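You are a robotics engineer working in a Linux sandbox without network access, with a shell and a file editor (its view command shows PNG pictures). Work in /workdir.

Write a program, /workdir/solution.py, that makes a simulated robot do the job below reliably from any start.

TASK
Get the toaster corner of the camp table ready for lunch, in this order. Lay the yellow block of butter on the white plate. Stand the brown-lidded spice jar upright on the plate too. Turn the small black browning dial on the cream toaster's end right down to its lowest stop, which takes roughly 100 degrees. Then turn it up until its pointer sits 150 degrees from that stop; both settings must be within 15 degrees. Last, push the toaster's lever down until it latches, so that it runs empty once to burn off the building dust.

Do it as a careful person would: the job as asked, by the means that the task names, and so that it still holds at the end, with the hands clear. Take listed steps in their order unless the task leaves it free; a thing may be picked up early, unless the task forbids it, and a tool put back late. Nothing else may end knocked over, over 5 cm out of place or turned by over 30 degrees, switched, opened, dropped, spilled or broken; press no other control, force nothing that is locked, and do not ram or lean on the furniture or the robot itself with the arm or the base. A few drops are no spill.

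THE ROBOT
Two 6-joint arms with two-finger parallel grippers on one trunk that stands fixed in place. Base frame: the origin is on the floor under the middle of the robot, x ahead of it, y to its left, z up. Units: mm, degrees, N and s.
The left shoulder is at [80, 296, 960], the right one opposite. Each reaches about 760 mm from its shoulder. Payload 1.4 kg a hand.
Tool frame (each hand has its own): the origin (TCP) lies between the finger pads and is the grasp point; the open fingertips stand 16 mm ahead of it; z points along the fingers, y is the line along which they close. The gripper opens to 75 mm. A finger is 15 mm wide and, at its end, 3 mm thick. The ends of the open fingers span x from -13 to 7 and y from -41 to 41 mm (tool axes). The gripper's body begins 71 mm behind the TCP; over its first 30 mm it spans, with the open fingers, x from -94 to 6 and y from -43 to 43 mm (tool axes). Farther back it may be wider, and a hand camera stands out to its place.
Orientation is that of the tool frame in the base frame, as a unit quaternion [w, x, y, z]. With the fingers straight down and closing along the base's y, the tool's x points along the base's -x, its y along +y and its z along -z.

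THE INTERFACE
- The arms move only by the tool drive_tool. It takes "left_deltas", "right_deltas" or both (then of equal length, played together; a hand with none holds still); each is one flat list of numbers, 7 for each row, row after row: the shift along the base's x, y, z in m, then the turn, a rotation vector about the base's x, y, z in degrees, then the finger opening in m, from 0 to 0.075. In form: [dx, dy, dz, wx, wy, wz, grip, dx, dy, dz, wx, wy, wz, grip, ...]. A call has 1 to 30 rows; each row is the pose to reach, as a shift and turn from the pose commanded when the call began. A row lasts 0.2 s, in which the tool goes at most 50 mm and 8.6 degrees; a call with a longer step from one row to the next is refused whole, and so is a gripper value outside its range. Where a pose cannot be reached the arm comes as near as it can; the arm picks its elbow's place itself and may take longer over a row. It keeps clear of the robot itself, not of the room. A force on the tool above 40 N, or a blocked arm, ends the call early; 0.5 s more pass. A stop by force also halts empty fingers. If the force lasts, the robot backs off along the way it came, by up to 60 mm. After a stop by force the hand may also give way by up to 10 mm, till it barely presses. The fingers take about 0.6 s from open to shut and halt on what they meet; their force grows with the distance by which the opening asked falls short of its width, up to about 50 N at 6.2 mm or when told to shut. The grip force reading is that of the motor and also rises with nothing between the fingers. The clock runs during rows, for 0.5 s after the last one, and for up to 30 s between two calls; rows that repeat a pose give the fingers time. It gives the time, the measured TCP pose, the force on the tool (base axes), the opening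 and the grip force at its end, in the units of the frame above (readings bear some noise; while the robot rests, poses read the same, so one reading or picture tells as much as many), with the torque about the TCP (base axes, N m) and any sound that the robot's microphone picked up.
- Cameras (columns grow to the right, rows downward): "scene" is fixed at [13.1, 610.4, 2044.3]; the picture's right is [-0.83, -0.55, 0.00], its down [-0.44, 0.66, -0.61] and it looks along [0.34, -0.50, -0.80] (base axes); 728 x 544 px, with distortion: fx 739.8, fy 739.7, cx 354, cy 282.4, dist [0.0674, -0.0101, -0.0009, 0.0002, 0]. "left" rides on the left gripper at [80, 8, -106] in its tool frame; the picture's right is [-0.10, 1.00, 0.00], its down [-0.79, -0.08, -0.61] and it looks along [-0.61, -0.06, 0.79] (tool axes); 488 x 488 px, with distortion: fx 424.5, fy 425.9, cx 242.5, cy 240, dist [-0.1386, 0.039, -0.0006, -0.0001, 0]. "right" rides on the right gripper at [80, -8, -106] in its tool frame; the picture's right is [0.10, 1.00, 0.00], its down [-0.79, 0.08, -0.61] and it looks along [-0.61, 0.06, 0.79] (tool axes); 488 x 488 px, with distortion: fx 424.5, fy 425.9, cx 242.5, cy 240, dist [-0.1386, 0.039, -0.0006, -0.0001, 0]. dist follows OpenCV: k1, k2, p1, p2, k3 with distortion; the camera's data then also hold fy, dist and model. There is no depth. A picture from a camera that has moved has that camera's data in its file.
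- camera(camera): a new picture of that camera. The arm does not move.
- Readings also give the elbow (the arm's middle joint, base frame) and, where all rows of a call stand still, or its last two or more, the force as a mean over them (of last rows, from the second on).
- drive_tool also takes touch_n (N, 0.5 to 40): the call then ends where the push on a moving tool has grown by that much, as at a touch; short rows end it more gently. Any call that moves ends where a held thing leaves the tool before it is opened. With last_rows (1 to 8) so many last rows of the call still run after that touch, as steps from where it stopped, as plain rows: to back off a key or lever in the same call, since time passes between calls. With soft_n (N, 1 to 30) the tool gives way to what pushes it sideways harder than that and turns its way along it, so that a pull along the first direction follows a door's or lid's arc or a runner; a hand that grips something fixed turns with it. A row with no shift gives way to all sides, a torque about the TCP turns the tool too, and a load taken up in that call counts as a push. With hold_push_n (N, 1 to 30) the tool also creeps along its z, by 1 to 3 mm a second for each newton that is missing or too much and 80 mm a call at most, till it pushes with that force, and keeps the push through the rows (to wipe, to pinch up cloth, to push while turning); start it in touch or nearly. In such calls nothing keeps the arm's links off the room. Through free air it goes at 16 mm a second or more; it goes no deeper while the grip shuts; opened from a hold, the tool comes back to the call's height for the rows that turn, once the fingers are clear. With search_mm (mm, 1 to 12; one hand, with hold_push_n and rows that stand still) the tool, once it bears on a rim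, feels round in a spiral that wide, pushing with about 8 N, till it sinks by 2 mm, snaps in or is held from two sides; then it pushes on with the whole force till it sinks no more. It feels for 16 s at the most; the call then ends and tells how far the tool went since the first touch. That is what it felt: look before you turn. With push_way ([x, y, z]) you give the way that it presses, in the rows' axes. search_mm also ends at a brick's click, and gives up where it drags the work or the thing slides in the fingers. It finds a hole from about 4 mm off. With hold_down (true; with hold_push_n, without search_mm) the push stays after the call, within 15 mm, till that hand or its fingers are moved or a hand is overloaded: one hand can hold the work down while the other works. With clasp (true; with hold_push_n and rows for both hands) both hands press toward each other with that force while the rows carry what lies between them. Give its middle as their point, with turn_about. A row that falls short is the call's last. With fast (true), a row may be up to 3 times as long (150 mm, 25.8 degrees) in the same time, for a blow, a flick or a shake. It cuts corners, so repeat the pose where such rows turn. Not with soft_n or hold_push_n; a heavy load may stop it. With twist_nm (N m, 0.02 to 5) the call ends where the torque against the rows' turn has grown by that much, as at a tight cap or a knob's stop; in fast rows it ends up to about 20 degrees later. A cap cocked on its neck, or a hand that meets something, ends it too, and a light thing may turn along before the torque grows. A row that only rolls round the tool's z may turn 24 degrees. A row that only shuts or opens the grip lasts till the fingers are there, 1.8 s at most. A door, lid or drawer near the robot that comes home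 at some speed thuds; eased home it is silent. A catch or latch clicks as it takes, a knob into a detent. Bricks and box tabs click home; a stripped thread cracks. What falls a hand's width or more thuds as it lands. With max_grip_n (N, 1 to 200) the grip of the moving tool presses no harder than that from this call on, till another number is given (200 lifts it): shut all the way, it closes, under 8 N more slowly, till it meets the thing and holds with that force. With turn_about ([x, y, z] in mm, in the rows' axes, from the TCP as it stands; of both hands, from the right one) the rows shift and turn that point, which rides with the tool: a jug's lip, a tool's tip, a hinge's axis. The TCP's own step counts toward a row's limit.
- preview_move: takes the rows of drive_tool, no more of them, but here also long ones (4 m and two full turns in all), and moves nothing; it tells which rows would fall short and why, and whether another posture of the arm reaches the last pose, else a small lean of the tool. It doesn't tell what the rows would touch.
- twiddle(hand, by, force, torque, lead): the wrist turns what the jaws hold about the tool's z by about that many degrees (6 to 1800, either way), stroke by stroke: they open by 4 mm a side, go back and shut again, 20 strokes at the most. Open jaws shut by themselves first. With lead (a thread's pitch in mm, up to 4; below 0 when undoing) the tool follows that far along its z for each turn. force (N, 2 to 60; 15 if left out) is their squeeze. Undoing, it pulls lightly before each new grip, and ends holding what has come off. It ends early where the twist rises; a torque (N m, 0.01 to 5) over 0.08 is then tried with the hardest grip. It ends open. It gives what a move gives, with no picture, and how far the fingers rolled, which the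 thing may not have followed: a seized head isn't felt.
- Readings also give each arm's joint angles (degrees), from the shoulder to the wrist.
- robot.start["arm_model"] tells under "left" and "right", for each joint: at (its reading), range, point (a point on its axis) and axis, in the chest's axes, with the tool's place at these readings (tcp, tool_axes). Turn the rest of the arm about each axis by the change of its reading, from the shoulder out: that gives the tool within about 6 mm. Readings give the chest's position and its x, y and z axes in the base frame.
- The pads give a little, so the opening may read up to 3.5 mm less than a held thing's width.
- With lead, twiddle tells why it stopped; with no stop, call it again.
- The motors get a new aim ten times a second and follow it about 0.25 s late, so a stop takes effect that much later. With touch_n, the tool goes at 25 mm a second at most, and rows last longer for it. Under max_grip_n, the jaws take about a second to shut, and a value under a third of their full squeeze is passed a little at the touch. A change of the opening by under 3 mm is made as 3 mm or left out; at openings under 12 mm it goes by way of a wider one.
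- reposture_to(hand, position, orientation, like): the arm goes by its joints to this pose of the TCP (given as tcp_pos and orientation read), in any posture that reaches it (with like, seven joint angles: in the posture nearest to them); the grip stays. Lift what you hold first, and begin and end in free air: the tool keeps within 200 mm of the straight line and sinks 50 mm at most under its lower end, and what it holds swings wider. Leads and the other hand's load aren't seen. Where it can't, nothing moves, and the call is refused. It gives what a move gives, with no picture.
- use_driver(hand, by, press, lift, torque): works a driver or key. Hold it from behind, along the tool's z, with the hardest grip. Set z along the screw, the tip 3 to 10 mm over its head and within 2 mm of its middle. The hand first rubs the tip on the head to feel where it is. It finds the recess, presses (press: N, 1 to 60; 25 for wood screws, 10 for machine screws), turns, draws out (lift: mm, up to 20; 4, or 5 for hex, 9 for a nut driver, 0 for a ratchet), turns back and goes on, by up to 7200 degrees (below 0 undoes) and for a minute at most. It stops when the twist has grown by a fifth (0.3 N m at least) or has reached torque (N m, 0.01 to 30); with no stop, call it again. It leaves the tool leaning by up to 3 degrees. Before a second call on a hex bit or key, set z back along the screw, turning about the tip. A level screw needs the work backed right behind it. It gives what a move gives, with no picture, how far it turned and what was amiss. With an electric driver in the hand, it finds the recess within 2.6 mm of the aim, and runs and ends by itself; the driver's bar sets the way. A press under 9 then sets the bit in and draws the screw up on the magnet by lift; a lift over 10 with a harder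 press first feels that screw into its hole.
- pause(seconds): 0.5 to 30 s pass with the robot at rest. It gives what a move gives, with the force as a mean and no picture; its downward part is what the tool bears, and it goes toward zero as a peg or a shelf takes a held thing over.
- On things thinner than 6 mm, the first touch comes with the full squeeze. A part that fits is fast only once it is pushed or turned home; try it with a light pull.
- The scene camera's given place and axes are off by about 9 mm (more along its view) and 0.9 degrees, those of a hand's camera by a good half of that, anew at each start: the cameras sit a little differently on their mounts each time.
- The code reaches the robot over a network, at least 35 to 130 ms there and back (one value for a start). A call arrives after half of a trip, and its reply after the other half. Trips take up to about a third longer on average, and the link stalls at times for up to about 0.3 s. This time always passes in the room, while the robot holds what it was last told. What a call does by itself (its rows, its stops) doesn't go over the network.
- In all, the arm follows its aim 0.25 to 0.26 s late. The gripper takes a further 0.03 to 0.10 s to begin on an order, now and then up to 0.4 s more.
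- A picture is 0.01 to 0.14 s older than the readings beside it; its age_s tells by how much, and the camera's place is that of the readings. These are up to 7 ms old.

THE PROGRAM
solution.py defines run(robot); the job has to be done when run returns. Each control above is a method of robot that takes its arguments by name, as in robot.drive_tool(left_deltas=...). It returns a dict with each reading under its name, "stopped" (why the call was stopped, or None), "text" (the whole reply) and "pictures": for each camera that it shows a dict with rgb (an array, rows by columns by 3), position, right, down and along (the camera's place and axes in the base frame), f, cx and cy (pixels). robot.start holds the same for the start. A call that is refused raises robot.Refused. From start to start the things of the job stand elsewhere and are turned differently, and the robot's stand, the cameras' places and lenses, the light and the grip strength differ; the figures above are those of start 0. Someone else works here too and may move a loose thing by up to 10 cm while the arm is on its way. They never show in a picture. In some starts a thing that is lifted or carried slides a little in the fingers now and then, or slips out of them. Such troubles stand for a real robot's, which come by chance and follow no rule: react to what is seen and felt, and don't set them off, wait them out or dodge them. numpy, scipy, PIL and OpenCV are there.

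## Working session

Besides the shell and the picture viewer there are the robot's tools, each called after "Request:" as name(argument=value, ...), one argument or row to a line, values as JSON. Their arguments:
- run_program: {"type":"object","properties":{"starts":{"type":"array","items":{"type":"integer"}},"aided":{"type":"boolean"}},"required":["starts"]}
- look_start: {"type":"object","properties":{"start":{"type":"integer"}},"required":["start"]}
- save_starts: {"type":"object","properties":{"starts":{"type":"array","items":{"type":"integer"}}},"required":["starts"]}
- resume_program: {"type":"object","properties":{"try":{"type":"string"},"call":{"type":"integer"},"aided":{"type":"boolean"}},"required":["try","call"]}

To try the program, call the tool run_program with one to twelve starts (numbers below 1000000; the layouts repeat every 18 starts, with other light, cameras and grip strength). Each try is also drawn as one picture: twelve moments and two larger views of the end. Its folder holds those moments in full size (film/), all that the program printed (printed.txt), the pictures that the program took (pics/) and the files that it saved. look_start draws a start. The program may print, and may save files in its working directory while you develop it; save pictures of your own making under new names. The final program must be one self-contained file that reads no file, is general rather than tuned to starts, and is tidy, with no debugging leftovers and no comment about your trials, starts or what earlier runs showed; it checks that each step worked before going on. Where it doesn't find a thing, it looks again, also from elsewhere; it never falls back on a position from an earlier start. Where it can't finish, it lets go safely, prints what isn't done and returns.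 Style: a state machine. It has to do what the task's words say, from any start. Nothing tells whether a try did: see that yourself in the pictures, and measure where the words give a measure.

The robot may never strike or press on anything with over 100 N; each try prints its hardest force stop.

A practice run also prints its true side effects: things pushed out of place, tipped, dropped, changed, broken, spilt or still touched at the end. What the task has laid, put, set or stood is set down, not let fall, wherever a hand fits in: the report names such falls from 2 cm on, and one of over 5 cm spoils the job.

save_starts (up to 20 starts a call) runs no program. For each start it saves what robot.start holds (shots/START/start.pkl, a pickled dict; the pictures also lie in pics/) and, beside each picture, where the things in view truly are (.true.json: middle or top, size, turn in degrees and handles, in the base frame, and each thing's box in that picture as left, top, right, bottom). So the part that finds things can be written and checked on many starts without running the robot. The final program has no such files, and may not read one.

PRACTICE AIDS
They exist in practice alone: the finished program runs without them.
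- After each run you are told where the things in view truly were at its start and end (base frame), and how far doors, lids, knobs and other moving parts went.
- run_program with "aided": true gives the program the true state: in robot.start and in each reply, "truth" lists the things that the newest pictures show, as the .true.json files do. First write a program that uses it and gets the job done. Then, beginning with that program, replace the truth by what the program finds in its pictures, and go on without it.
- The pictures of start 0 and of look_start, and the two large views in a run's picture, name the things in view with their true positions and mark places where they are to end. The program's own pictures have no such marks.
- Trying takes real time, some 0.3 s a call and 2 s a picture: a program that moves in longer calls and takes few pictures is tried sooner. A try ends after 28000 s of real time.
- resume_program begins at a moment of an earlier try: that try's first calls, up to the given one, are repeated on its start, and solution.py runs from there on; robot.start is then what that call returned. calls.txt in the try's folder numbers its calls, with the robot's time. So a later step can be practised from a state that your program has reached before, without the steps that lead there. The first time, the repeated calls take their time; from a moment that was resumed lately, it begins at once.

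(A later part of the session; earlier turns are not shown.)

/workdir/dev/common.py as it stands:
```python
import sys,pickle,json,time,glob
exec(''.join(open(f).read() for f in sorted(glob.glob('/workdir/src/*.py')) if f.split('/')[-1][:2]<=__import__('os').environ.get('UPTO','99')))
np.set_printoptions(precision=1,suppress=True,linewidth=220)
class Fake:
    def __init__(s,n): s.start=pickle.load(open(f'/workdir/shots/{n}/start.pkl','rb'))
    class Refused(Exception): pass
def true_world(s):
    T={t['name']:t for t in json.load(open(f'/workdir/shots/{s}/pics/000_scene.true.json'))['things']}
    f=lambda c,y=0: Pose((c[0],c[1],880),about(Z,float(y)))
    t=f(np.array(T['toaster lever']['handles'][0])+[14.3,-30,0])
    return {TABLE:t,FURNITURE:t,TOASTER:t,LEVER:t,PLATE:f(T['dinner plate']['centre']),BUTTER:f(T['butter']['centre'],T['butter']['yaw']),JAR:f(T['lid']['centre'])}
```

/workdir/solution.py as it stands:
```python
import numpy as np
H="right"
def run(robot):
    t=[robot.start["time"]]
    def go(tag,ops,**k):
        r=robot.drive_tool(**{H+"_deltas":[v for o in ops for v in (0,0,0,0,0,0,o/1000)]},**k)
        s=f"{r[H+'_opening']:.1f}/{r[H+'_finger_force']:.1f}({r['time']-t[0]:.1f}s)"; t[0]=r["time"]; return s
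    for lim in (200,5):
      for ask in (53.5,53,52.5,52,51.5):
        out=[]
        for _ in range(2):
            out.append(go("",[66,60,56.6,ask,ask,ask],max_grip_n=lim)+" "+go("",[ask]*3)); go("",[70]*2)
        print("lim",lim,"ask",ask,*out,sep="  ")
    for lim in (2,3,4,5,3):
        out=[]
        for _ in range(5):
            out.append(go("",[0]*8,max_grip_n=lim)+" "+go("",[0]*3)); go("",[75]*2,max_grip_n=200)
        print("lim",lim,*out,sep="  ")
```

View /tmp/o.png

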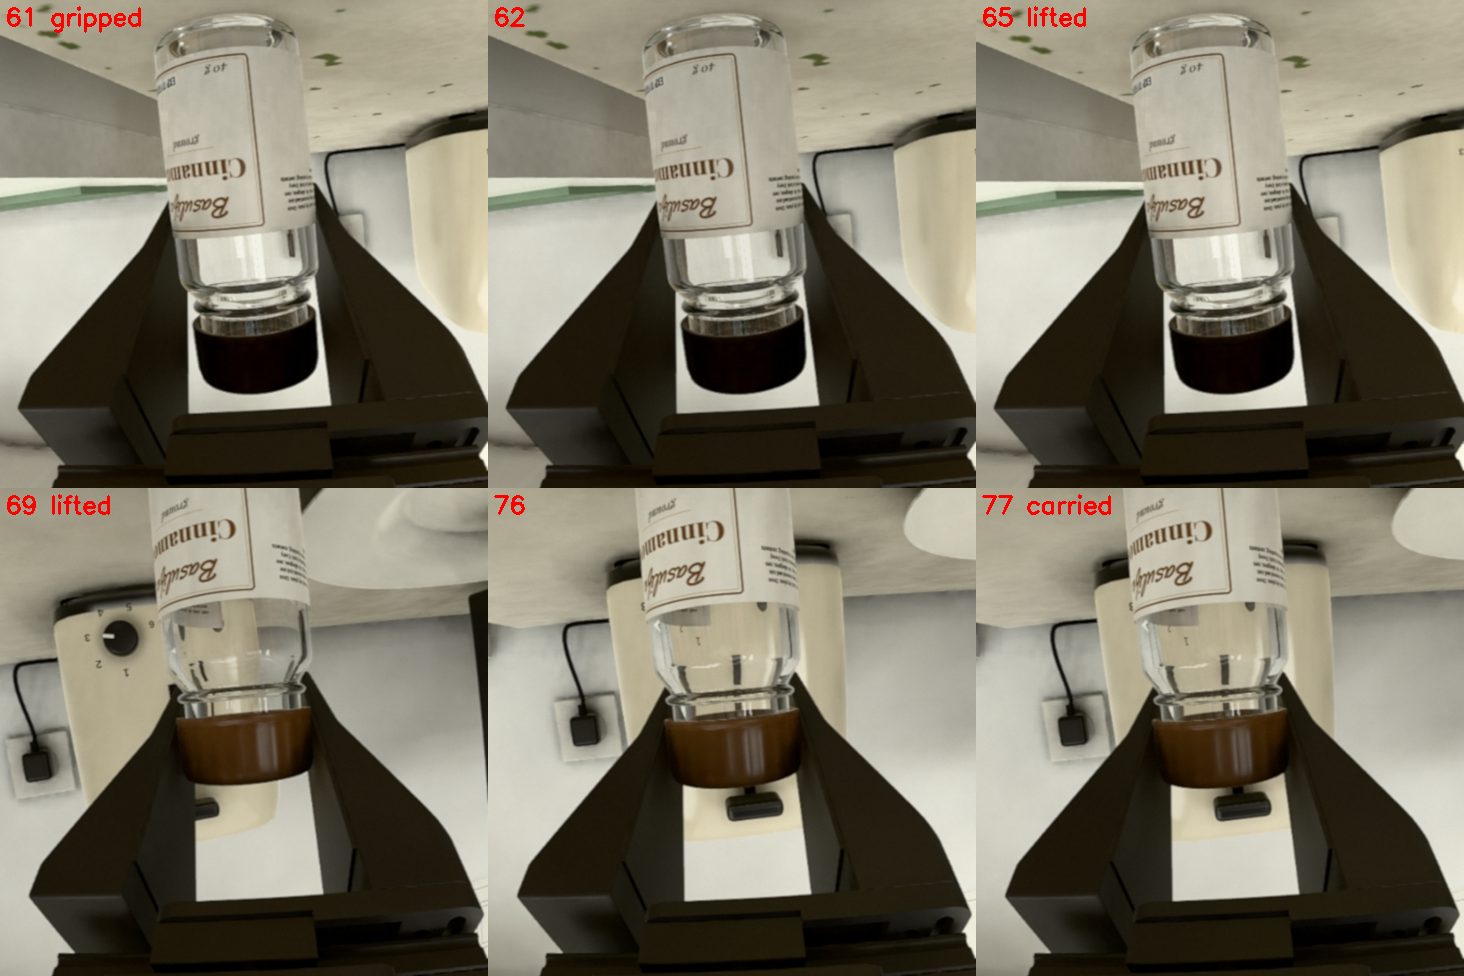

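```bash
cd /workdir && ls runs | tail -5 && cat runs/038*/printed.txt && python3 dev/t_grips.py 037 | tail -30; cat dev/t_grips.py
```

```text
037_start1008
037_start1009
037_start1010
037_start1011
038_start1010
lim  200  ask  53.5  52.5/5.3(2.0s) 52.5/4.1(1.3s)  53.5/1.6(1.8s) 53.5/1.7(1.3s)
lim  200  ask  53  53.2/2.6(1.8s) 53.2/2.4(1.3s)  52.1/5.4(2.3s) 52.1/5.3(1.2s)
lim  200  ask  52.5  52.8/3.2(2.1s) 52.8/3.6(1.2s)  52.1/5.2(2.3s) 52.1/5.8(1.2s)
lim  200  ask  52  51.8/6.7(1.9s) 51.8/6.6(1.2s)  52.5/4.2(1.8s) 52.5/4.1(1.3s)
lim  200  ask  51.5  52.5/4.4(1.8s) 52.5/4.2(1.3s)  52.1/4.0(2.0s) 52.1/5.4(1.3s)
lim  5  ask  53.5  52.5/4.1(2.0s) 52.5/4.5(1.3s)  52.5/4.3(2.3s) 52.5/3.5(1.2s)
lim  5  ask  53  52.1/5.7(2.0s) 52.1/6.0(1.2s)  52.1/4.4(2.4s) 52.1/5.1(1.3s)
lim  5  ask  52.5  52.5/3.9(2.3s) 52.5/3.9(1.2s)  52.5/4.2(1.9s) 52.5/3.9(1.2s)
lim  5  ask  52  52.5/4.6(2.0s) 52.5/3.9(1.3s)  52.5/4.6(2.0s) 52.5/4.4(1.3s)
lim  5  ask  51.5  52.1/5.5(2.4s) 52.1/5.9(1.3s)  52.1/5.3(2.4s) 52.1/5.2(1.3s)
lim  2  48.3/6.6(3.8s) 48.6/5.9(1.2s)  50.0/2.6(3.9s) 50.0/2.5(1.2s)  49.0/4.5(3.6s) 49.0/5.0(1.2s)  49.0/5.2(3.6s) 49.0/4.6(1.2s)  49.0/5.4(3.8s) 49.0/4.9(1.2s)
lim  3  49.0/4.7(4.0s) 49.0/4.4(1.2s)  49.0/5.2(4.0s) 49.0/4.8(1.3s)  49.0/4.7(3.8s) 49.0/5.2(1.3s)  49.0/4.8(4.1s) 49.0/5.1(1.2s)  49.0/4.7(3.6s) 49.0/4.8(1.2s)
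lim  4  49.3/4.4(3.8s) 49.3/4.2(1.3s)  49.3/4.2(3.8s) 49.3/4.1(1.3s)  49.3/3.8(3.8s) 49.3/4.1(1.3s)  49.3/4.3(3.9s) 49.3/3.7(1.2s)  49.0/5.0(3.7s) 49.0/5.2(1.2s)
lim  5  49.3/4.1(3.8s) 49.3/4.8(1.2s)  49.3/4.4(3.8s) 49.3/4.3(1.2s)  49.3/4.7(3.8s) 49.3/4.6(1.3s)  49.3/3.9(3.8s) 49.3/4.1(1.3s)  49.3/4.5(4.0s) 49.3/4.9(1.3s)
lim  3  49.0/5.0(4.4s) 49.0/4.5(1.3s)  49.0/5.0(4.1s) 49.0/4.9(1.2s)  49.0/4.7(4.0s) 49.0/4.5(1.3s)  49.3/4.4(3.7s) 49.3/4.6(1.2s)  49.0/4.8(4.0s) 49.0/4.9(1.2s)
037_start1000 [25]l 52.6/6.2 t3.7 >52.4/5.7
037_start1001 [26]r 52.1/4.5 t3.9 >52.1/4.7 | [55]l 52.1/5.1 t3.9 >52.1/4.5
037_start1002 [25]l 52.4/5.4 t3.7 >52.4/5.1
037_start1003 [25]l 52.3/5.8 t3.8 >52.3/6.3
037_start1004 [26]l 52.4/5.4 t3.4 >52.4/5.6
037_start1005 [28]l 52.3/5.8 t3.9 >52.3/6.5
037_start1006 [28]l 53.1/7.0 t3.4 >52.7/4.8 | [63]l 50.9/8.4 t3.5 >50.9/9.4
037_start1007 [57]r 53.2/3.1 t3.5 >53.2/3.0 | [92]l 52.7/4.9 t3.4 >52.4/5.5
037_start1008 [29]l 52.5/5.6 t3.7 >52.5/4.8
037_start1009 [56]r 49.6/9.4 t4.6 >49.6/8.8
037_start1010 [63]r 47.9/7.3 t4.2 >74.9/0.1 | [83]r 49.3/4.2 t4.0 >49.0/3.6 | [119]l 49.0/3.4 t3.8 >49.0/4.4 | [148]l 49.3/8.0 t3.8 >48.6/4.8
037_start1011 [41]l 53.0/5.8 t3.3 >52.7/4.2 | [74]l 49.1/8.3 t4.2 >49.0/7.3 | [106]l 47.8/7.3 t4.3 >74.8/0.0 | [124]l 48.3/5.6 t4.0 >48.3/5.0
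exec(open('/workdir/dev/common.py').read())
for f in sorted(sum((glob.glob(f'runs/{p}_start*/log.pkl') for p in sys.argv[1:]),[])):
    L=pickle.load(open(f,'rb')); out=[]
    for i,e in enumerate(L):
        if e['call']=='drive_tool' and e['kw'].get('max_grip_n',200)<=6:
            h='left' if 'left_deltas' in e['kw'] else 'right'; R=e['reply']
            if e['kw'][h+'_deltas'][-1]>0.06: continue
            nxt=[x['reply'] for x in L[i+1:i+8] if x['call']=='drive_tool'][:1]
            out.append(f"[{i+1}]{h[0]} {R[h+'_opening']:.1f}/{R[h+'_finger_force']:.1f} t{R['time']-[x for x in L[:i] if 'time' in x['reply']][-1]['reply']['time']:.1f}"+''.join(f" >{r[h+'_opening']:.1f}/{r[h+'_finger_force']:.1f}" for r in nxt))
    print(f[5:-8],' | '.join(out))
```

```bash
cd /workdir && cat > dev/x_grip.py <<'E'
import numpy as np
H="right"
def run(robot):
    t=[robot.start["time"]]
    def go(ops,up=0,**k):
        r=robot.drive_tool(**{H+"_deltas":[v for o in ops for v in (0,0,up/1000,0,0,0,o/1000)]},**k)
        s=f"{r[H+'_opening']:.1f}/{r[H+'_finger_force']:.1f}({r['time']-t[0]:.1f}s)"; t[0]=r["time"]; return s
    for k in range(10):
        out=[go([66,60,56.6,52.5,52.5,52.5],max_grip_n=5), go([0]*4,max_grip_n=5), go([0]*3)]; go([75]*2,max_grip_n=200)
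        print("two-stage",*out)
    for k in range(8):
        out=[go([66,60,56.6,52.5,52.5,52.5,0,0,0],max_grip_n=5), go([0]*3)]; go([75]*2,max_grip_n=200)
        print("one call",*out)
    go([75]*3,up=45)
    for k in range(5):
        out=[go([66,60,56.6,52.5,52.5,52.5],max_grip_n=5), go([52.5]*3)]; go([75]*2,max_grip_n=200)
        print("empty",*out)
E
cp dev/x_grip.py solution.py; grep -n "" runs/037_start1011/calls.txt | sed -n 72,75p | cut -c1-200
```

```text
72:72 157.9 s camera
73:73 159.3 s drive_tool
74:74 163.5 s drive_tool
75:75 163.6 s camera
```

Request:
resume_program(
  try="037_start1010",
  call=62,
)

```text
start 1010: the program ran to its end; ended at 291 s after 80 calls; force stops 0; side effects: none; picture: runs/039_start1010/film.png
truly, at the start (base frame, mm): butter middle [453.0, -17.0, 898.0], turned -126.0 degrees; dinner plate middle [510.0, 230.0, 892.0], turned 180.0 degrees; spice jar middle [451.0, -152.0, 930.0], turned -156.0 degrees; toaster browning dial middle [662.0, 20.0, 918.0], turned to 100.0 degrees (shut 0.0, open 250.0); toaster lever middle [771.0, 50.0, 1006.0], slid to -0.0 (shut 0.0, open 76.0); microwave timer dial middle [380.0, 426.0, 977.0], turned to 0.0 degrees (shut 0.0, open 300.0); lid middle [451.0, -152.0, 974.0], turned -156.0 degrees; microwave power dial middle [380.0, 426.0, 1074.0], turned to 180.0 degrees (shut 0.0, open 180.0); slice of bread middle [469.0, 531.0, 1157.0]; microwave door middle [408.0, 656.0, 1021.0], turned to 0.0 degrees (shut 0.0, open 100.0); green hand towel middle [689.0, -472.0, 913.0], its own corners [[818.0, -299.0, 913.0], [576.0, -296.0, 913.0], [567.0, -637.0, 913.0], [810.0, -640.0, 913.0]], 100% lying open; toaster cancel button middle [665.0,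 80.0, 918.0], slid to -0.0 (shut 0.0, open 2.0)
truly, at the end (base frame, mm): butter middle [490.0, -75.0, 898.0], turned -127.0 degrees; dinner plate middle [510.0, 230.0, 892.0], turned 180.0 degrees; spice jar middle [581.0, -172.0, 930.0], turned 162.0 degrees; toaster browning dial middle [662.0, 20.0, 918.0], turned to 100.0 degrees (shut 0.0, open 250.0); toaster lever middle [771.0, 50.0, 1006.0], slid to -0.0 (shut 0.0, open 76.0); lid middle [581.0, -172.0, 974.0], turned 162.0 degrees; toaster cancel button middle [665.0, 80.0, 918.0], slid to -0.0 (shut 0.0, open 2.0); microwave timer dial middle [380.0, 426.0, 977.0], turned to 0.0 degrees (shut 0.0, open 300.0); microwave power dial middle [380.0, 426.0, 1074.0], turned to 180.0 degrees (shut 0.0, open 180.0); toaster middle [802.0, 50.0, 975.0], turned -90.0 degrees; slice of bread middle [469.0, 531.0, 1157.0]; microwave door middle [408.0, 656.0, 1021.0], turned to 0.0 degrees (shut 0.0, open 100.0); green hand towel middle [689.0, -472.0, 913.0], its own corners [[818.0, -299.0, 913.0], [576.0, -296.0, 913.0], [567.0, -637.0, 913.0], [810.0, -640.0, 913.0]], 100% lying open
truly, parts that move: toaster browning dial turns from 0 (shut) to 250 (open) degrees: 100 at the start, 100 to 100 on the way, 100 at the end; toaster lever slides from 0 (shut) to 76 (open) mm: -0 at the start, -0 to -0 on the way, -0 at the end; microwave timer dial turns from 0 (shut) to 300 (open) degrees: 0 at the start, 0 to 0 on the way, 0 at the end; microwave power dial turns from 0 (shut) to 180 (open) degrees: 180 at the start, 180 to 180 on the way, 180 at the end; microwave door turns from 0 (shut) to 100 (open) degrees: 0 at the start, 0 to 0 on the way, 0 at the end; toaster cancel button slides from 0 (shut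) to 2 (open) mm: -0 at the start, -0 to -0 on the way, -0 at the end
two-stage 51.1/10.2(3.0s) 51.1/7.2(1.4s) 51.1/7.1(1.2s)
two-stage 52.1/4.2(2.6s) 52.1/4.7(1.4s) 52.1/4.6(1.3s)
two-stage 52.1/4.2(2.4s) 52.1/4.1(1.5s) 52.1/4.0(1.2s)
two-stage 52.1/3.8(2.6s) 52.1/4.3(1.4s) 52.1/3.8(1.3s)
two-stage 52.1/4.2(2.4s) 52.1/3.8(1.5s) 52.1/3.7(1.2s)
two-stage 52.1/4.2(2.8s) 52.1/4.3(1.4s) 52.1/4.3(1.3s)
two-stage 52.1/4.5(2.9s) 52.1/4.3(1.4s) 52.1/3.8(1.2s)
two-stage 52.1/4.0(2.4s) 52.1/4.1(1.5s) 52.1/4.3(1.2s)
two-stage 52.1/4.5(2.5s) 52.1/4.1(1.4s) 52.1/4.1(1.3s)
two-stage 52.1/4.1(2.4s) 52.1/4.3(1.5s) 52.1/3.7(1.2s)
one call 52.1/4.6(3.3s) 52.1/4.5(1.2s)
one call 52.1/3.6(3.3s) 52.1/4.3(1.2s)
one call 52.1/4.1(3.5s) 52.1/3.5(1.2s)
one call 52.1/4.1(3.2s) 52.1/4.5(1.2s)
one call 52.1/4.0(3.2s) 52.1/3.2(1.3s)
one call 51.4/5.8(3.4s) 51.4/6.3(1.3s)
one call 52.1/3.8(3.0s) 52.1/4.4(1.3s)
one call 52.1/4.2(3.3s) 52.1/4.5(1.2s)
empty 51.1/0.0(2.4s) 51.1/0.0(1.3s)
empty 51.1/0.0(2.6s) 51.1/0.0(1.3s)
empty 52.8/0.1(2.6s) 52.8/0.1(1.3s)
empty 51.1/0.0(2.4s) 51.1/0.0(1.3s)
empty 51.1/0.1(2.5s) 51.1/0.0(1.2s)
```

```bash
cd /workdir && cat > dev/x_grip.py <<'E'
import numpy as np
def run(robot):
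    t=[robot.start["time"]]
    H=max(("left","right"),key=lambda h: robot.start[h+"_tcp_pos"][0])
    def go(ops,up=0,**k):
        r=robot.drive_tool(**{H+"_deltas":[v for o in ops for v in (0,0,up/1000,0,0,0,o/1000)]},**k)
        s=f"{r[H+'_opening']:.1f}/{r[H+'_finger_force']:.1f}({r['time']-t[0]:.1f}s)"; t[0]=r["time"]; return s
    for ask in (53.5,54,54.5,55.5):
      for k in range(4):
        out=[]
        for j in range(3):
            out+=[go([66,60,ask+3.5,ask,ask,ask],max_grip_n=5), go([0]*4,max_grip_n=5),"|"]; go([75]*2,max_grip_n=200)
        print(ask,*out)
E
cp dev/x_grip.py solution.py
```

```text
(no output)
```

Request:
resume_program(
  try="037_start1010",
  call=62,
)

```text
start 1010: the program ran to its end; ended at 419 s after 144 calls; force stops 0; side effects: butter broken; picture: runs/040_start1010/film.png
truly, at the start (base frame, mm): butter middle [453.0, -17.0, 898.0], turned -126.0 degrees; dinner plate middle [510.0, 230.0, 892.0], turned 180.0 degrees; spice jar middle [451.0, -152.0, 930.0], turned -156.0 degrees; toaster browning dial middle [662.0, 20.0, 918.0], turned to 100.0 degrees (shut 0.0, open 250.0); toaster lever middle [771.0, 50.0, 1006.0], slid to -0.0 (shut 0.0, open 76.0); microwave timer dial middle [380.0, 426.0, 977.0], turned to 0.0 degrees (shut 0.0, open 300.0); lid middle [451.0, -152.0, 974.0], turned -156.0 degrees; microwave power dial middle [380.0, 426.0, 1074.0], turned to 180.0 degrees (shut 0.0, open 180.0); slice of bread middle [469.0, 531.0, 1157.0]; microwave door middle [408.0, 656.0, 1021.0], turned to 0.0 degrees (shut 0.0, open 100.0); green hand towel middle [689.0, -472.0, 913.0], its own corners [[818.0, -299.0, 913.0], [576.0, -296.0, 913.0], [567.0, -637.0, 913.0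], [810.0, -640.0, 913.0]], 100% lying open; toaster cancel button middle [665.0, 80.0, 918.0], slid to -0.0 (shut 0.0, open 2.0)
truly, at the end (base frame, mm): butter middle [492.0, -72.0, 898.0], turned -128.0 degrees; dinner plate middle [510.0, 230.0, 892.0], turned 180.0 degrees; spice jar middle [581.0, -172.0, 930.0], turned 162.0 degrees; toaster browning dial middle [662.0, 20.0, 918.0], turned to 100.0 degrees (shut 0.0, open 250.0); toaster lever middle [771.0, 50.0, 1006.0], slid to -0.0 (shut 0.0, open 76.0); lid middle [581.0, -172.0, 974.0], turned 162.0 degrees; toaster cancel button middle [665.0, 80.0, 918.0], slid to -0.0 (shut 0.0, open 2.0); microwave timer dial middle [380.0, 426.0, 977.0], turned to 0.0 degrees (shut 0.0, open 300.0); microwave power dial middle [380.0, 426.0, 1074.0], turned to 180.0 degrees (shut 0.0, open 180.0); toaster middle [802.0, 50.0, 975.0], turned -90.0 degrees; slice of bread middle [469.0, 531.0, 1157.0]; microwave door middle [408.0, 656.0, 1021.0], turned to 0.0 degrees (shut 0.0, open 100.0); green hand towel middle [689.0, -472.0, 913.0], its own corners [[818.0, -299.0, 913.0], [576.0, -296.0, 913.0], [567.0, -637.0, 913.0], [810.0, -640.0, 913.0]], 100% lying open
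truly, parts that move: toaster browning dial turns from 0 (shut) to 250 (open) degrees: 100 at the start, 100 to 100 on the way, 100 at the end; toaster lever slides from 0 (shut) to 76 (open) mm: -0 at the start, -0 to -0 on the way, -0 at the end; microwave timer dial turns from 0 (shut) to 300 (open) degrees: 0 at the start, 0 to 0 on the way, 0 at the end; microwave power dial turns from 0 (shut) to 180 (open) degrees: 180 at the start, 180 to 180 on the way, 180 at the end; microwave door turns from 0 (shut) to 100 (open) degrees: 0 at the start, 0 to 0 on the way, 0 at the end; toaster cancel button slides from 0 (shut) to 2 (open) mm: -0 at the start, -0 to -0 on the way, -0 at the end
53.5 53.5/3.3(2.4s) 50.4/8.0(2.0s) | 53.9/0.0(2.5s) 50.4/7.2(1.6s) | 53.5/0.5(2.2s) 50.8/6.3(1.8s) |
53.5 52.8/1.1(2.4s) 51.4/4.8(1.9s) | 52.8/1.5(2.4s) 50.4/7.3(2.4s) | 53.9/0.4(2.3s) 50.0/8.7(1.8s) |
53.5 53.9/0.0(2.3s) 50.8/4.6(1.6s) | 53.2/1.0(2.5s) 47.2/15.8(2.1s) | 53.9/0.1(2.4s) 47.9/8.2(1.6s) |
53.5 52.8/0.1(2.4s) 49.3/3.4(1.7s) | 52.5/0.1(2.4s) 47.6/8.6(2.2s) | 52.5/0.0(2.4s) 49.3/3.7(1.7s) |
54 52.8/0.0(2.7s) 48.6/6.1(1.8s) | 52.5/0.2(2.5s) 49.3/4.2(1.6s) | 53.9/0.1(2.2s) 48.3/5.8(1.6s) |
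54 53.9/0.1(2.2s) 49.0/3.2(1.8s) | 52.8/0.0(2.4s) 48.6/4.5(1.9s) | 54.2/0.1(2.3s) 47.9/8.0(1.8s) |
54 54.9/0.0(2.4s) 49.0/4.2(1.9s) | 52.8/0.0(2.5s) 46.2/4.2(2.1s) | 54.2/0.0(2.3s) 45.5/3.2(2.1s) |
54 53.9/0.0(2.2s) 47.6/3.0(1.8s) | 52.8/0.0(2.5s) 46.5/7.7(1.8s) | 52.8/0.1(2.5s) 47.6/3.7(1.7s) |
54.5 55.6/0.0(2.5s) 46.9/5.3(2.1s) | 53.9/0.0(2.4s) 46.5/6.6(1.9s) | 55.6/0.1(2.4s) 46.9/5.5(2.1s) |
54.5 52.8/0.0(2.4s) 47.2/4.9(2.0s) | 54.2/0.1(2.4s) 46.2/7.7(2.4s) | 53.9/0.2(2.2s) 46.5/5.8(2.1s) |
54.5 55.6/0.1(2.5s) 47.2/3.5(1.8s) | 53.9/0.1(2.5s) 47.6/3.9(1.8s) | 55.6/0.1(2.5s) 46.9/4.6(2.1s) |
54.5 56.0/0.1(2.5s) 47.2/4.2(2.0s) | 53.9/0.0(2.3s) 47.6/3.5(1.8s) | 55.6/0.1(2.5s) 46.9/5.0(2.0s) |
55.5 57.0/0.0(2.2s) 47.6/3.6(2.0s) | 55.6/0.1(2.4s) 46.9/5.4(2.0s) | 56.0/0.0(2.4s) 47.2/4.7(2.1s) |
55.5 54.2/0.0(2.2s) 46.2/8.4(2.4s) | 53.9/0.0(2.3s) 46.5/5.9(1.6s) | 55.6/0.0(2.5s) 46.9/5.1(2.0s) |
55.5 55.6/0.1(2.4s) 47.6/3.3(2.0s) | 53.9/0.0(2.4s) 47.6/3.4(1.8s) | 55.6/0.1(2.4s) 46.9/5.3(2.1s) |
55.5 56.0/0.2(2.5s) 47.2/4.4(2.0s) | 53.9/0.1(2.3s) 47.6/3.2(1.9s) | 55.6/0.2(2.5s) 46.9/4.6(2.0s) |
```

Request:
resume_program(
  try="037_start1011",
  call=73,
)

```text
start 1011: the program ran to its end; ended at 413 s after 144 calls; force stops 0; side effects: butter broken; picture: runs/041_start1011/film.png
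truly, at the start (base frame, mm): butter middle [570.0, 25.0, 898.0], turned 102.0 degrees; dinner plate middle [560.0, 230.0, 892.0], turned 180.0 degrees; spice jar middle [482.0, -154.0, 930.0], turned 131.0 degrees; toaster browning dial middle [712.0, 20.0, 918.0], turned to 100.0 degrees (shut 0.0, open 250.0); toaster lever middle [821.0, 50.0, 1006.0], slid to -0.0 (shut 0.0, open 76.0); microwave timer dial middle [430.0, 426.0, 977.0], turned to 0.0 degrees (shut 0.0, open 300.0); lid middle [482.0, -154.0, 974.0], turned 131.0 degrees; microwave power dial middle [430.0, 426.0, 1074.0], turned to 180.0 degrees (shut 0.0, open 180.0); microwave door middle [458.0, 656.0, 1021.0], turned to 0.0 degrees (shut 0.0, open 100.0)
truly, at the end (base frame, mm): butter middle [560.0, 28.0, 898.0], turned 111.0 degrees; dinner plate middle [560.0, 230.0, 892.0], turned 180.0 degrees; spice jar middle [482.0, -154.0, 930.0], turned 131.0 degrees; toaster browning dial middle [712.0, 20.0, 918.0], turned to 100.0 degrees (shut 0.0, open 250.0); toaster lever middle [821.0, 50.0, 1006.0], slid to -0.0 (shut 0.0, open 76.0); toaster cancel button middle [715.0, 80.0, 918.0], slid to -0.0 (shut 0.0, open 2.0); lid middle [482.0, -154.0, 974.0], turned 131.0 degrees; toaster middle [852.0, 50.0, 975.0], turned -90.0 degrees; microwave timer dial middle [430.0, 426.0, 977.0], turned to 0.0 degrees (shut 0.0, open 300.0)
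truly, parts that move: toaster browning dial turns from 0 (shut) to 250 (open) degrees: 100 at the start, 100 to 100 on the way, 100 at the end; toaster lever slides from 0 (shut) to 76 (open) mm: -0 at the start, -0 to -0 on the way, -0 at the end; microwave timer dial turns from 0 (shut) to 300 (open) degrees: 0 at the start, 0 to 0 on the way, 0 at the end; microwave power dial turns from 0 (shut) to 180 (open) degrees: 180 at the start, 180 to 180 on the way, 180 at the end; microwave door turns from 0 (shut) to 100 (open) degrees: 0 at the start, 0 to 0 on the way, 0 at the end; toaster cancel button slides from 0 (shut) to 2 (open) mm: -0 at the start, -0 to -0 on the way, -0 at the end
53.5 53.4/3.1(2.4s) 51.2/6.6(1.9s) | 52.0/3.9(2.2s) 52.0/4.3(1.4s) | 52.0/4.1(2.1s) 52.0/4.2(1.4s) |
53.5 52.2/4.5(2.2s) 52.2/3.7(1.4s) | 52.2/3.9(2.3s) 52.2/4.0(1.3s) | 52.2/4.1(2.2s) 52.0/3.7(1.4s) |
53.5 52.2/4.5(2.2s) 52.2/3.4(1.3s) | 52.2/4.5(2.3s) 52.2/4.0(1.4s) | 54.6/0.1(2.4s) 51.7/5.3(1.6s) |
53.5 53.0/1.8(2.4s) 50.0/7.8(2.2s) | 54.1/0.2(2.4s) 47.6/14.2(2.1s) | 52.5/0.0(2.3s) 48.5/7.8(2.1s) |
54 53.9/0.0(2.3s) 49.1/4.1(1.6s) | 54.1/0.0(2.4s) 49.1/4.6(1.7s) | 54.1/0.1(2.4s) 47.9/8.6(1.8s) |
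54 54.1/0.0(2.4s) 48.6/5.2(1.8s) | 52.7/0.2(2.4s) 47.9/8.8(1.5s) | 52.9/0.1(2.4s) 49.5/3.0(1.5s) |
54 53.6/0.0(2.3s) 49.0/5.1(1.8s) | 52.9/0.0(2.3s) 47.9/8.5(1.6s) | 53.7/0.1(2.2s) 49.1/3.9(1.6s) |
54 54.6/0.0(2.1s) 49.0/4.5(1.8s) | 52.9/0.0(2.4s) 47.9/8.5(1.8s) | 54.6/0.0(2.3s) 49.0/4.8(1.7s) |
54.5 54.1/0.1(2.5s) 48.6/6.0(1.5s) | 55.6/0.1(2.4s) 48.5/6.6(1.7s) | 54.1/0.0(2.3s) 49.1/4.5(1.5s) |
54.5 54.1/0.1(2.4s) 48.6/4.8(1.7s) | 53.7/0.2(2.3s) 47.9/9.2(1.8s) | 53.9/0.1(2.2s) 49.0/4.3(1.6s) |
54.5 54.1/0.1(2.1s) 49.1/4.2(1.6s) | 54.6/0.0(2.2s) 49.0/5.1(1.8s) | 53.9/0.0(2.4s) 49.1/4.3(1.6s) |
54.5 53.9/0.1(2.4s) 47.9/8.8(1.7s) | 55.9/0.0(2.4s) 47.9/6.1(2.3s) | 53.9/0.2(2.4s) 48.5/5.2(1.8s) |
55.5 54.1/0.1(2.2s) 49.0/3.4(1.6s) | 55.9/0.0(2.4s) 47.9/6.7(1.7s) | 55.9/0.1(2.4s) 48.5/5.2(1.9s) |
55.5 57.0/0.1(2.4s) 48.8/3.9(1.8s) | 55.8/0.1(2.5s) 47.8/6.9(2.3s) | 55.8/0.1(2.5s) 47.8/7.5(1.8s) |
55.5 55.8/0.1(2.4s) 47.6/6.9(2.3s) | 56.6/0.0(2.2s) 47.9/4.8(2.2s) | 57.0/0.1(2.3s) 48.8/3.0(2.2s) |
55.5 55.8/0.1(2.4s) 47.6/6.3(1.9s) | 55.6/0.1(2.3s) 47.4/6.7(2.3s) | 54.1/0.1(2.2s) 47.1/6.8(2.2s) |
```

```bash
cd /workdir && grep -h -o "gap 3[5-9]\.[0-9] [0-9.]*\|gap 4[0]\.[0-9] [0-9.]*" runs/037_start100[0134]/notes.txt | awk '{print $2}' | sort | uniq -c
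cat > dev/x_grip.py <<'E'
import numpy as np
def run(robot):
    t=[robot.start["time"]]
    H=max(("left","right"),key=lambda h: robot.start[h+"_tcp_pos"][0])
    def go(ops,up=0,**k):
        r=robot.drive_tool(**{H+"_deltas":[v for o in ops for v in (0,0,up/1000,0,0,0,o/1000)]},**k)
        s=f"{r[H+'_opening']:.1f}/{r[H+'_finger_force']:.1f}"; t[0]=r["time"]; return s
    for lim,ask,wide in ((200,53,75),(5,53,75),(200,52.5,75),(5,52.5,75),(200,52.5,60),(5,52.5,60),(5,52,75),(5,52,60)):
        out=[]
        for j in range(8):
            out+=[go([ask]*5,max_grip_n=lim)]; go([wide]*2,max_grip_n=200)
        print(lim,ask,wide,*out)
E
cp dev/x_grip.py solution.py
```

```text
      7 37.4
      4 37.5
     20 37.6
      3 37.7
      6 37.8
      7 38.0
     34 38.1
     15 38.2
      5 38.3
     27 38.4
     20 38.5
      7 38.6
```

Request:
resume_program(
  try="037_start1010",
  call=62,
)

```text
start 1010: the program ran to its end; ended at 359 s after 128 calls; force stops 0; side effects: none; picture: runs/042_start1010/film.png
truly, at the start (base frame, mm): butter middle [453.0, -17.0, 898.0], turned -126.0 degrees; dinner plate middle [510.0, 230.0, 892.0], turned 180.0 degrees; spice jar middle [451.0, -152.0, 930.0], turned -156.0 degrees; toaster browning dial middle [662.0, 20.0, 918.0], turned to 100.0 degrees (shut 0.0, open 250.0); toaster lever middle [771.0, 50.0, 1006.0], slid to -0.0 (shut 0.0, open 76.0); microwave timer dial middle [380.0, 426.0, 977.0], turned to 0.0 degrees (shut 0.0, open 300.0); lid middle [451.0, -152.0, 974.0], turned -156.0 degrees; microwave power dial middle [380.0, 426.0, 1074.0], turned to 180.0 degrees (shut 0.0, open 180.0); slice of bread middle [469.0, 531.0, 1157.0]; microwave door middle [408.0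, 656.0, 1021.0], turned to 0.0 degrees (shut 0.0, open 100.0); green hand towel middle [689.0, -472.0, 913.0], its own corners [[818.0, -299.0, 913.0], [576.0, -296.0, 913.0], [567.0, -637.0, 913.0], [810.0, -640.0, 913.0]], 100% lying open; toaster cancel button middle [665.0, 80.0, 918.0], slid to -0.0 (shut 0.0, open 2.0)
truly, at the end (base frame, mm): butter middle [489.0, -78.0, 898.0], turned -128.0 degrees; dinner plate middle [510.0, 230.0, 892.0], turned 180.0 degrees; spice jar middle [581.0, -172.0, 930.0], turned 162.0 degrees; toaster browning dial middle [662.0, 20.0, 918.0], turned to 100.0 degrees (shut 0.0, open 250.0); toaster lever middle [771.0, 50.0, 1006.0], slid to -0.0 (shut 0.0, open 76.0); lid middle [581.0, -172.0, 974.0], turned 162.0 degrees; toaster cancel button middle [665.0, 80.0, 918.0], slid to -0.0 (shut 0.0, open 2.0); microwave timer dial middle [380.0, 426.0, 977.0], turned to 0.0 degrees (shut 0.0, open 300.0); microwave power dial middle [380.0, 426.0, 1074.0], turned to 180.0 degrees (shut 0.0, open 180.0); toaster middle [802.0, 50.0, 975.0], turned -90.0 degrees; slice of bread middle [469.0, 531.0, 1157.0]; microwave door middle [408.0, 656.0, 1021.0], turned to 0.0 degrees (shut 0.0, open 100.0); green hand towel middle [689.0, -472.0, 913.0], its own corners [[818.0, -299.0, 913.0], [576.0, -296.0, 913.0], [567.0, -637.0, 913.0], [810.0, -640.0, 913.0]], 100% lying open
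truly, parts that move: toaster browning dial turns from 0 (shut) to 250 (open) degrees: 100 at the start, 100 to 100 on the way, 100 at the end; toaster lever slides from 0 (shut) to 76 (open) mm: -0 at the start, -0 to -0 on the way, -0 at the end; microwave timer dial turns from 0 (shut) to 300 (open) degrees: 0 at the start, 0 to 0 on the way, 0 at the end; microwave power dial turns from 0 (shut) to 180 (open) degrees: 180 at the start, 180 to 180 on the way, 180 at the end; microwave door turns from 0 (shut) to 100 (open) degrees: 0 at the start, 0 to 0 on the way, 0 at the end; toaster cancel button slides from 0 (shut) to 2 (open) mm: -0 at the start, -0 to -0 on the way, -0 at the end
200 53 75 53.5/2.3 53.5/2.4 53.5/2.5 53.5/2.2 53.5/2.5 53.5/2.9 53.5/2.3 53.5/2.4
5 53 75 52.1/5.5 52.1/5.5 52.1/5.4 52.8/4.8 53.2/3.2 52.1/4.8 52.5/4.6 53.2/3.4
200 52.5 75 52.1/6.1 52.1/5.8 52.1/6.0 52.5/4.5 53.2/3.3 52.5/4.0 52.5/4.4 53.2/2.9
5 52.5 75 52.1/5.5 52.1/4.7 52.1/5.3 52.5/4.4 52.8/3.9 51.1/10.1 52.1/5.3 52.5/3.5
200 52.5 60 51.4/7.2 51.8/6.7 51.8/6.8 52.1/5.5 52.1/5.2 52.8/3.2 52.5/4.7 52.8/3.3
5 52.5 60 51.8/6.5 51.1/10.0 51.8/6.4 52.1/4.6 51.8/6.2 51.4/7.0 51.1/10.3 51.8/6.8
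5 52 75 52.1/5.6 52.1/4.9 52.5/4.0 51.1/9.9 51.8/6.6 51.1/9.7 52.5/3.9 52.5/4.5
5 52 60 52.1/4.8 51.8/6.5 52.1/5.1 51.8/6.5 52.1/4.8 52.5/3.9 51.1/9.9 51.8/6.8
```

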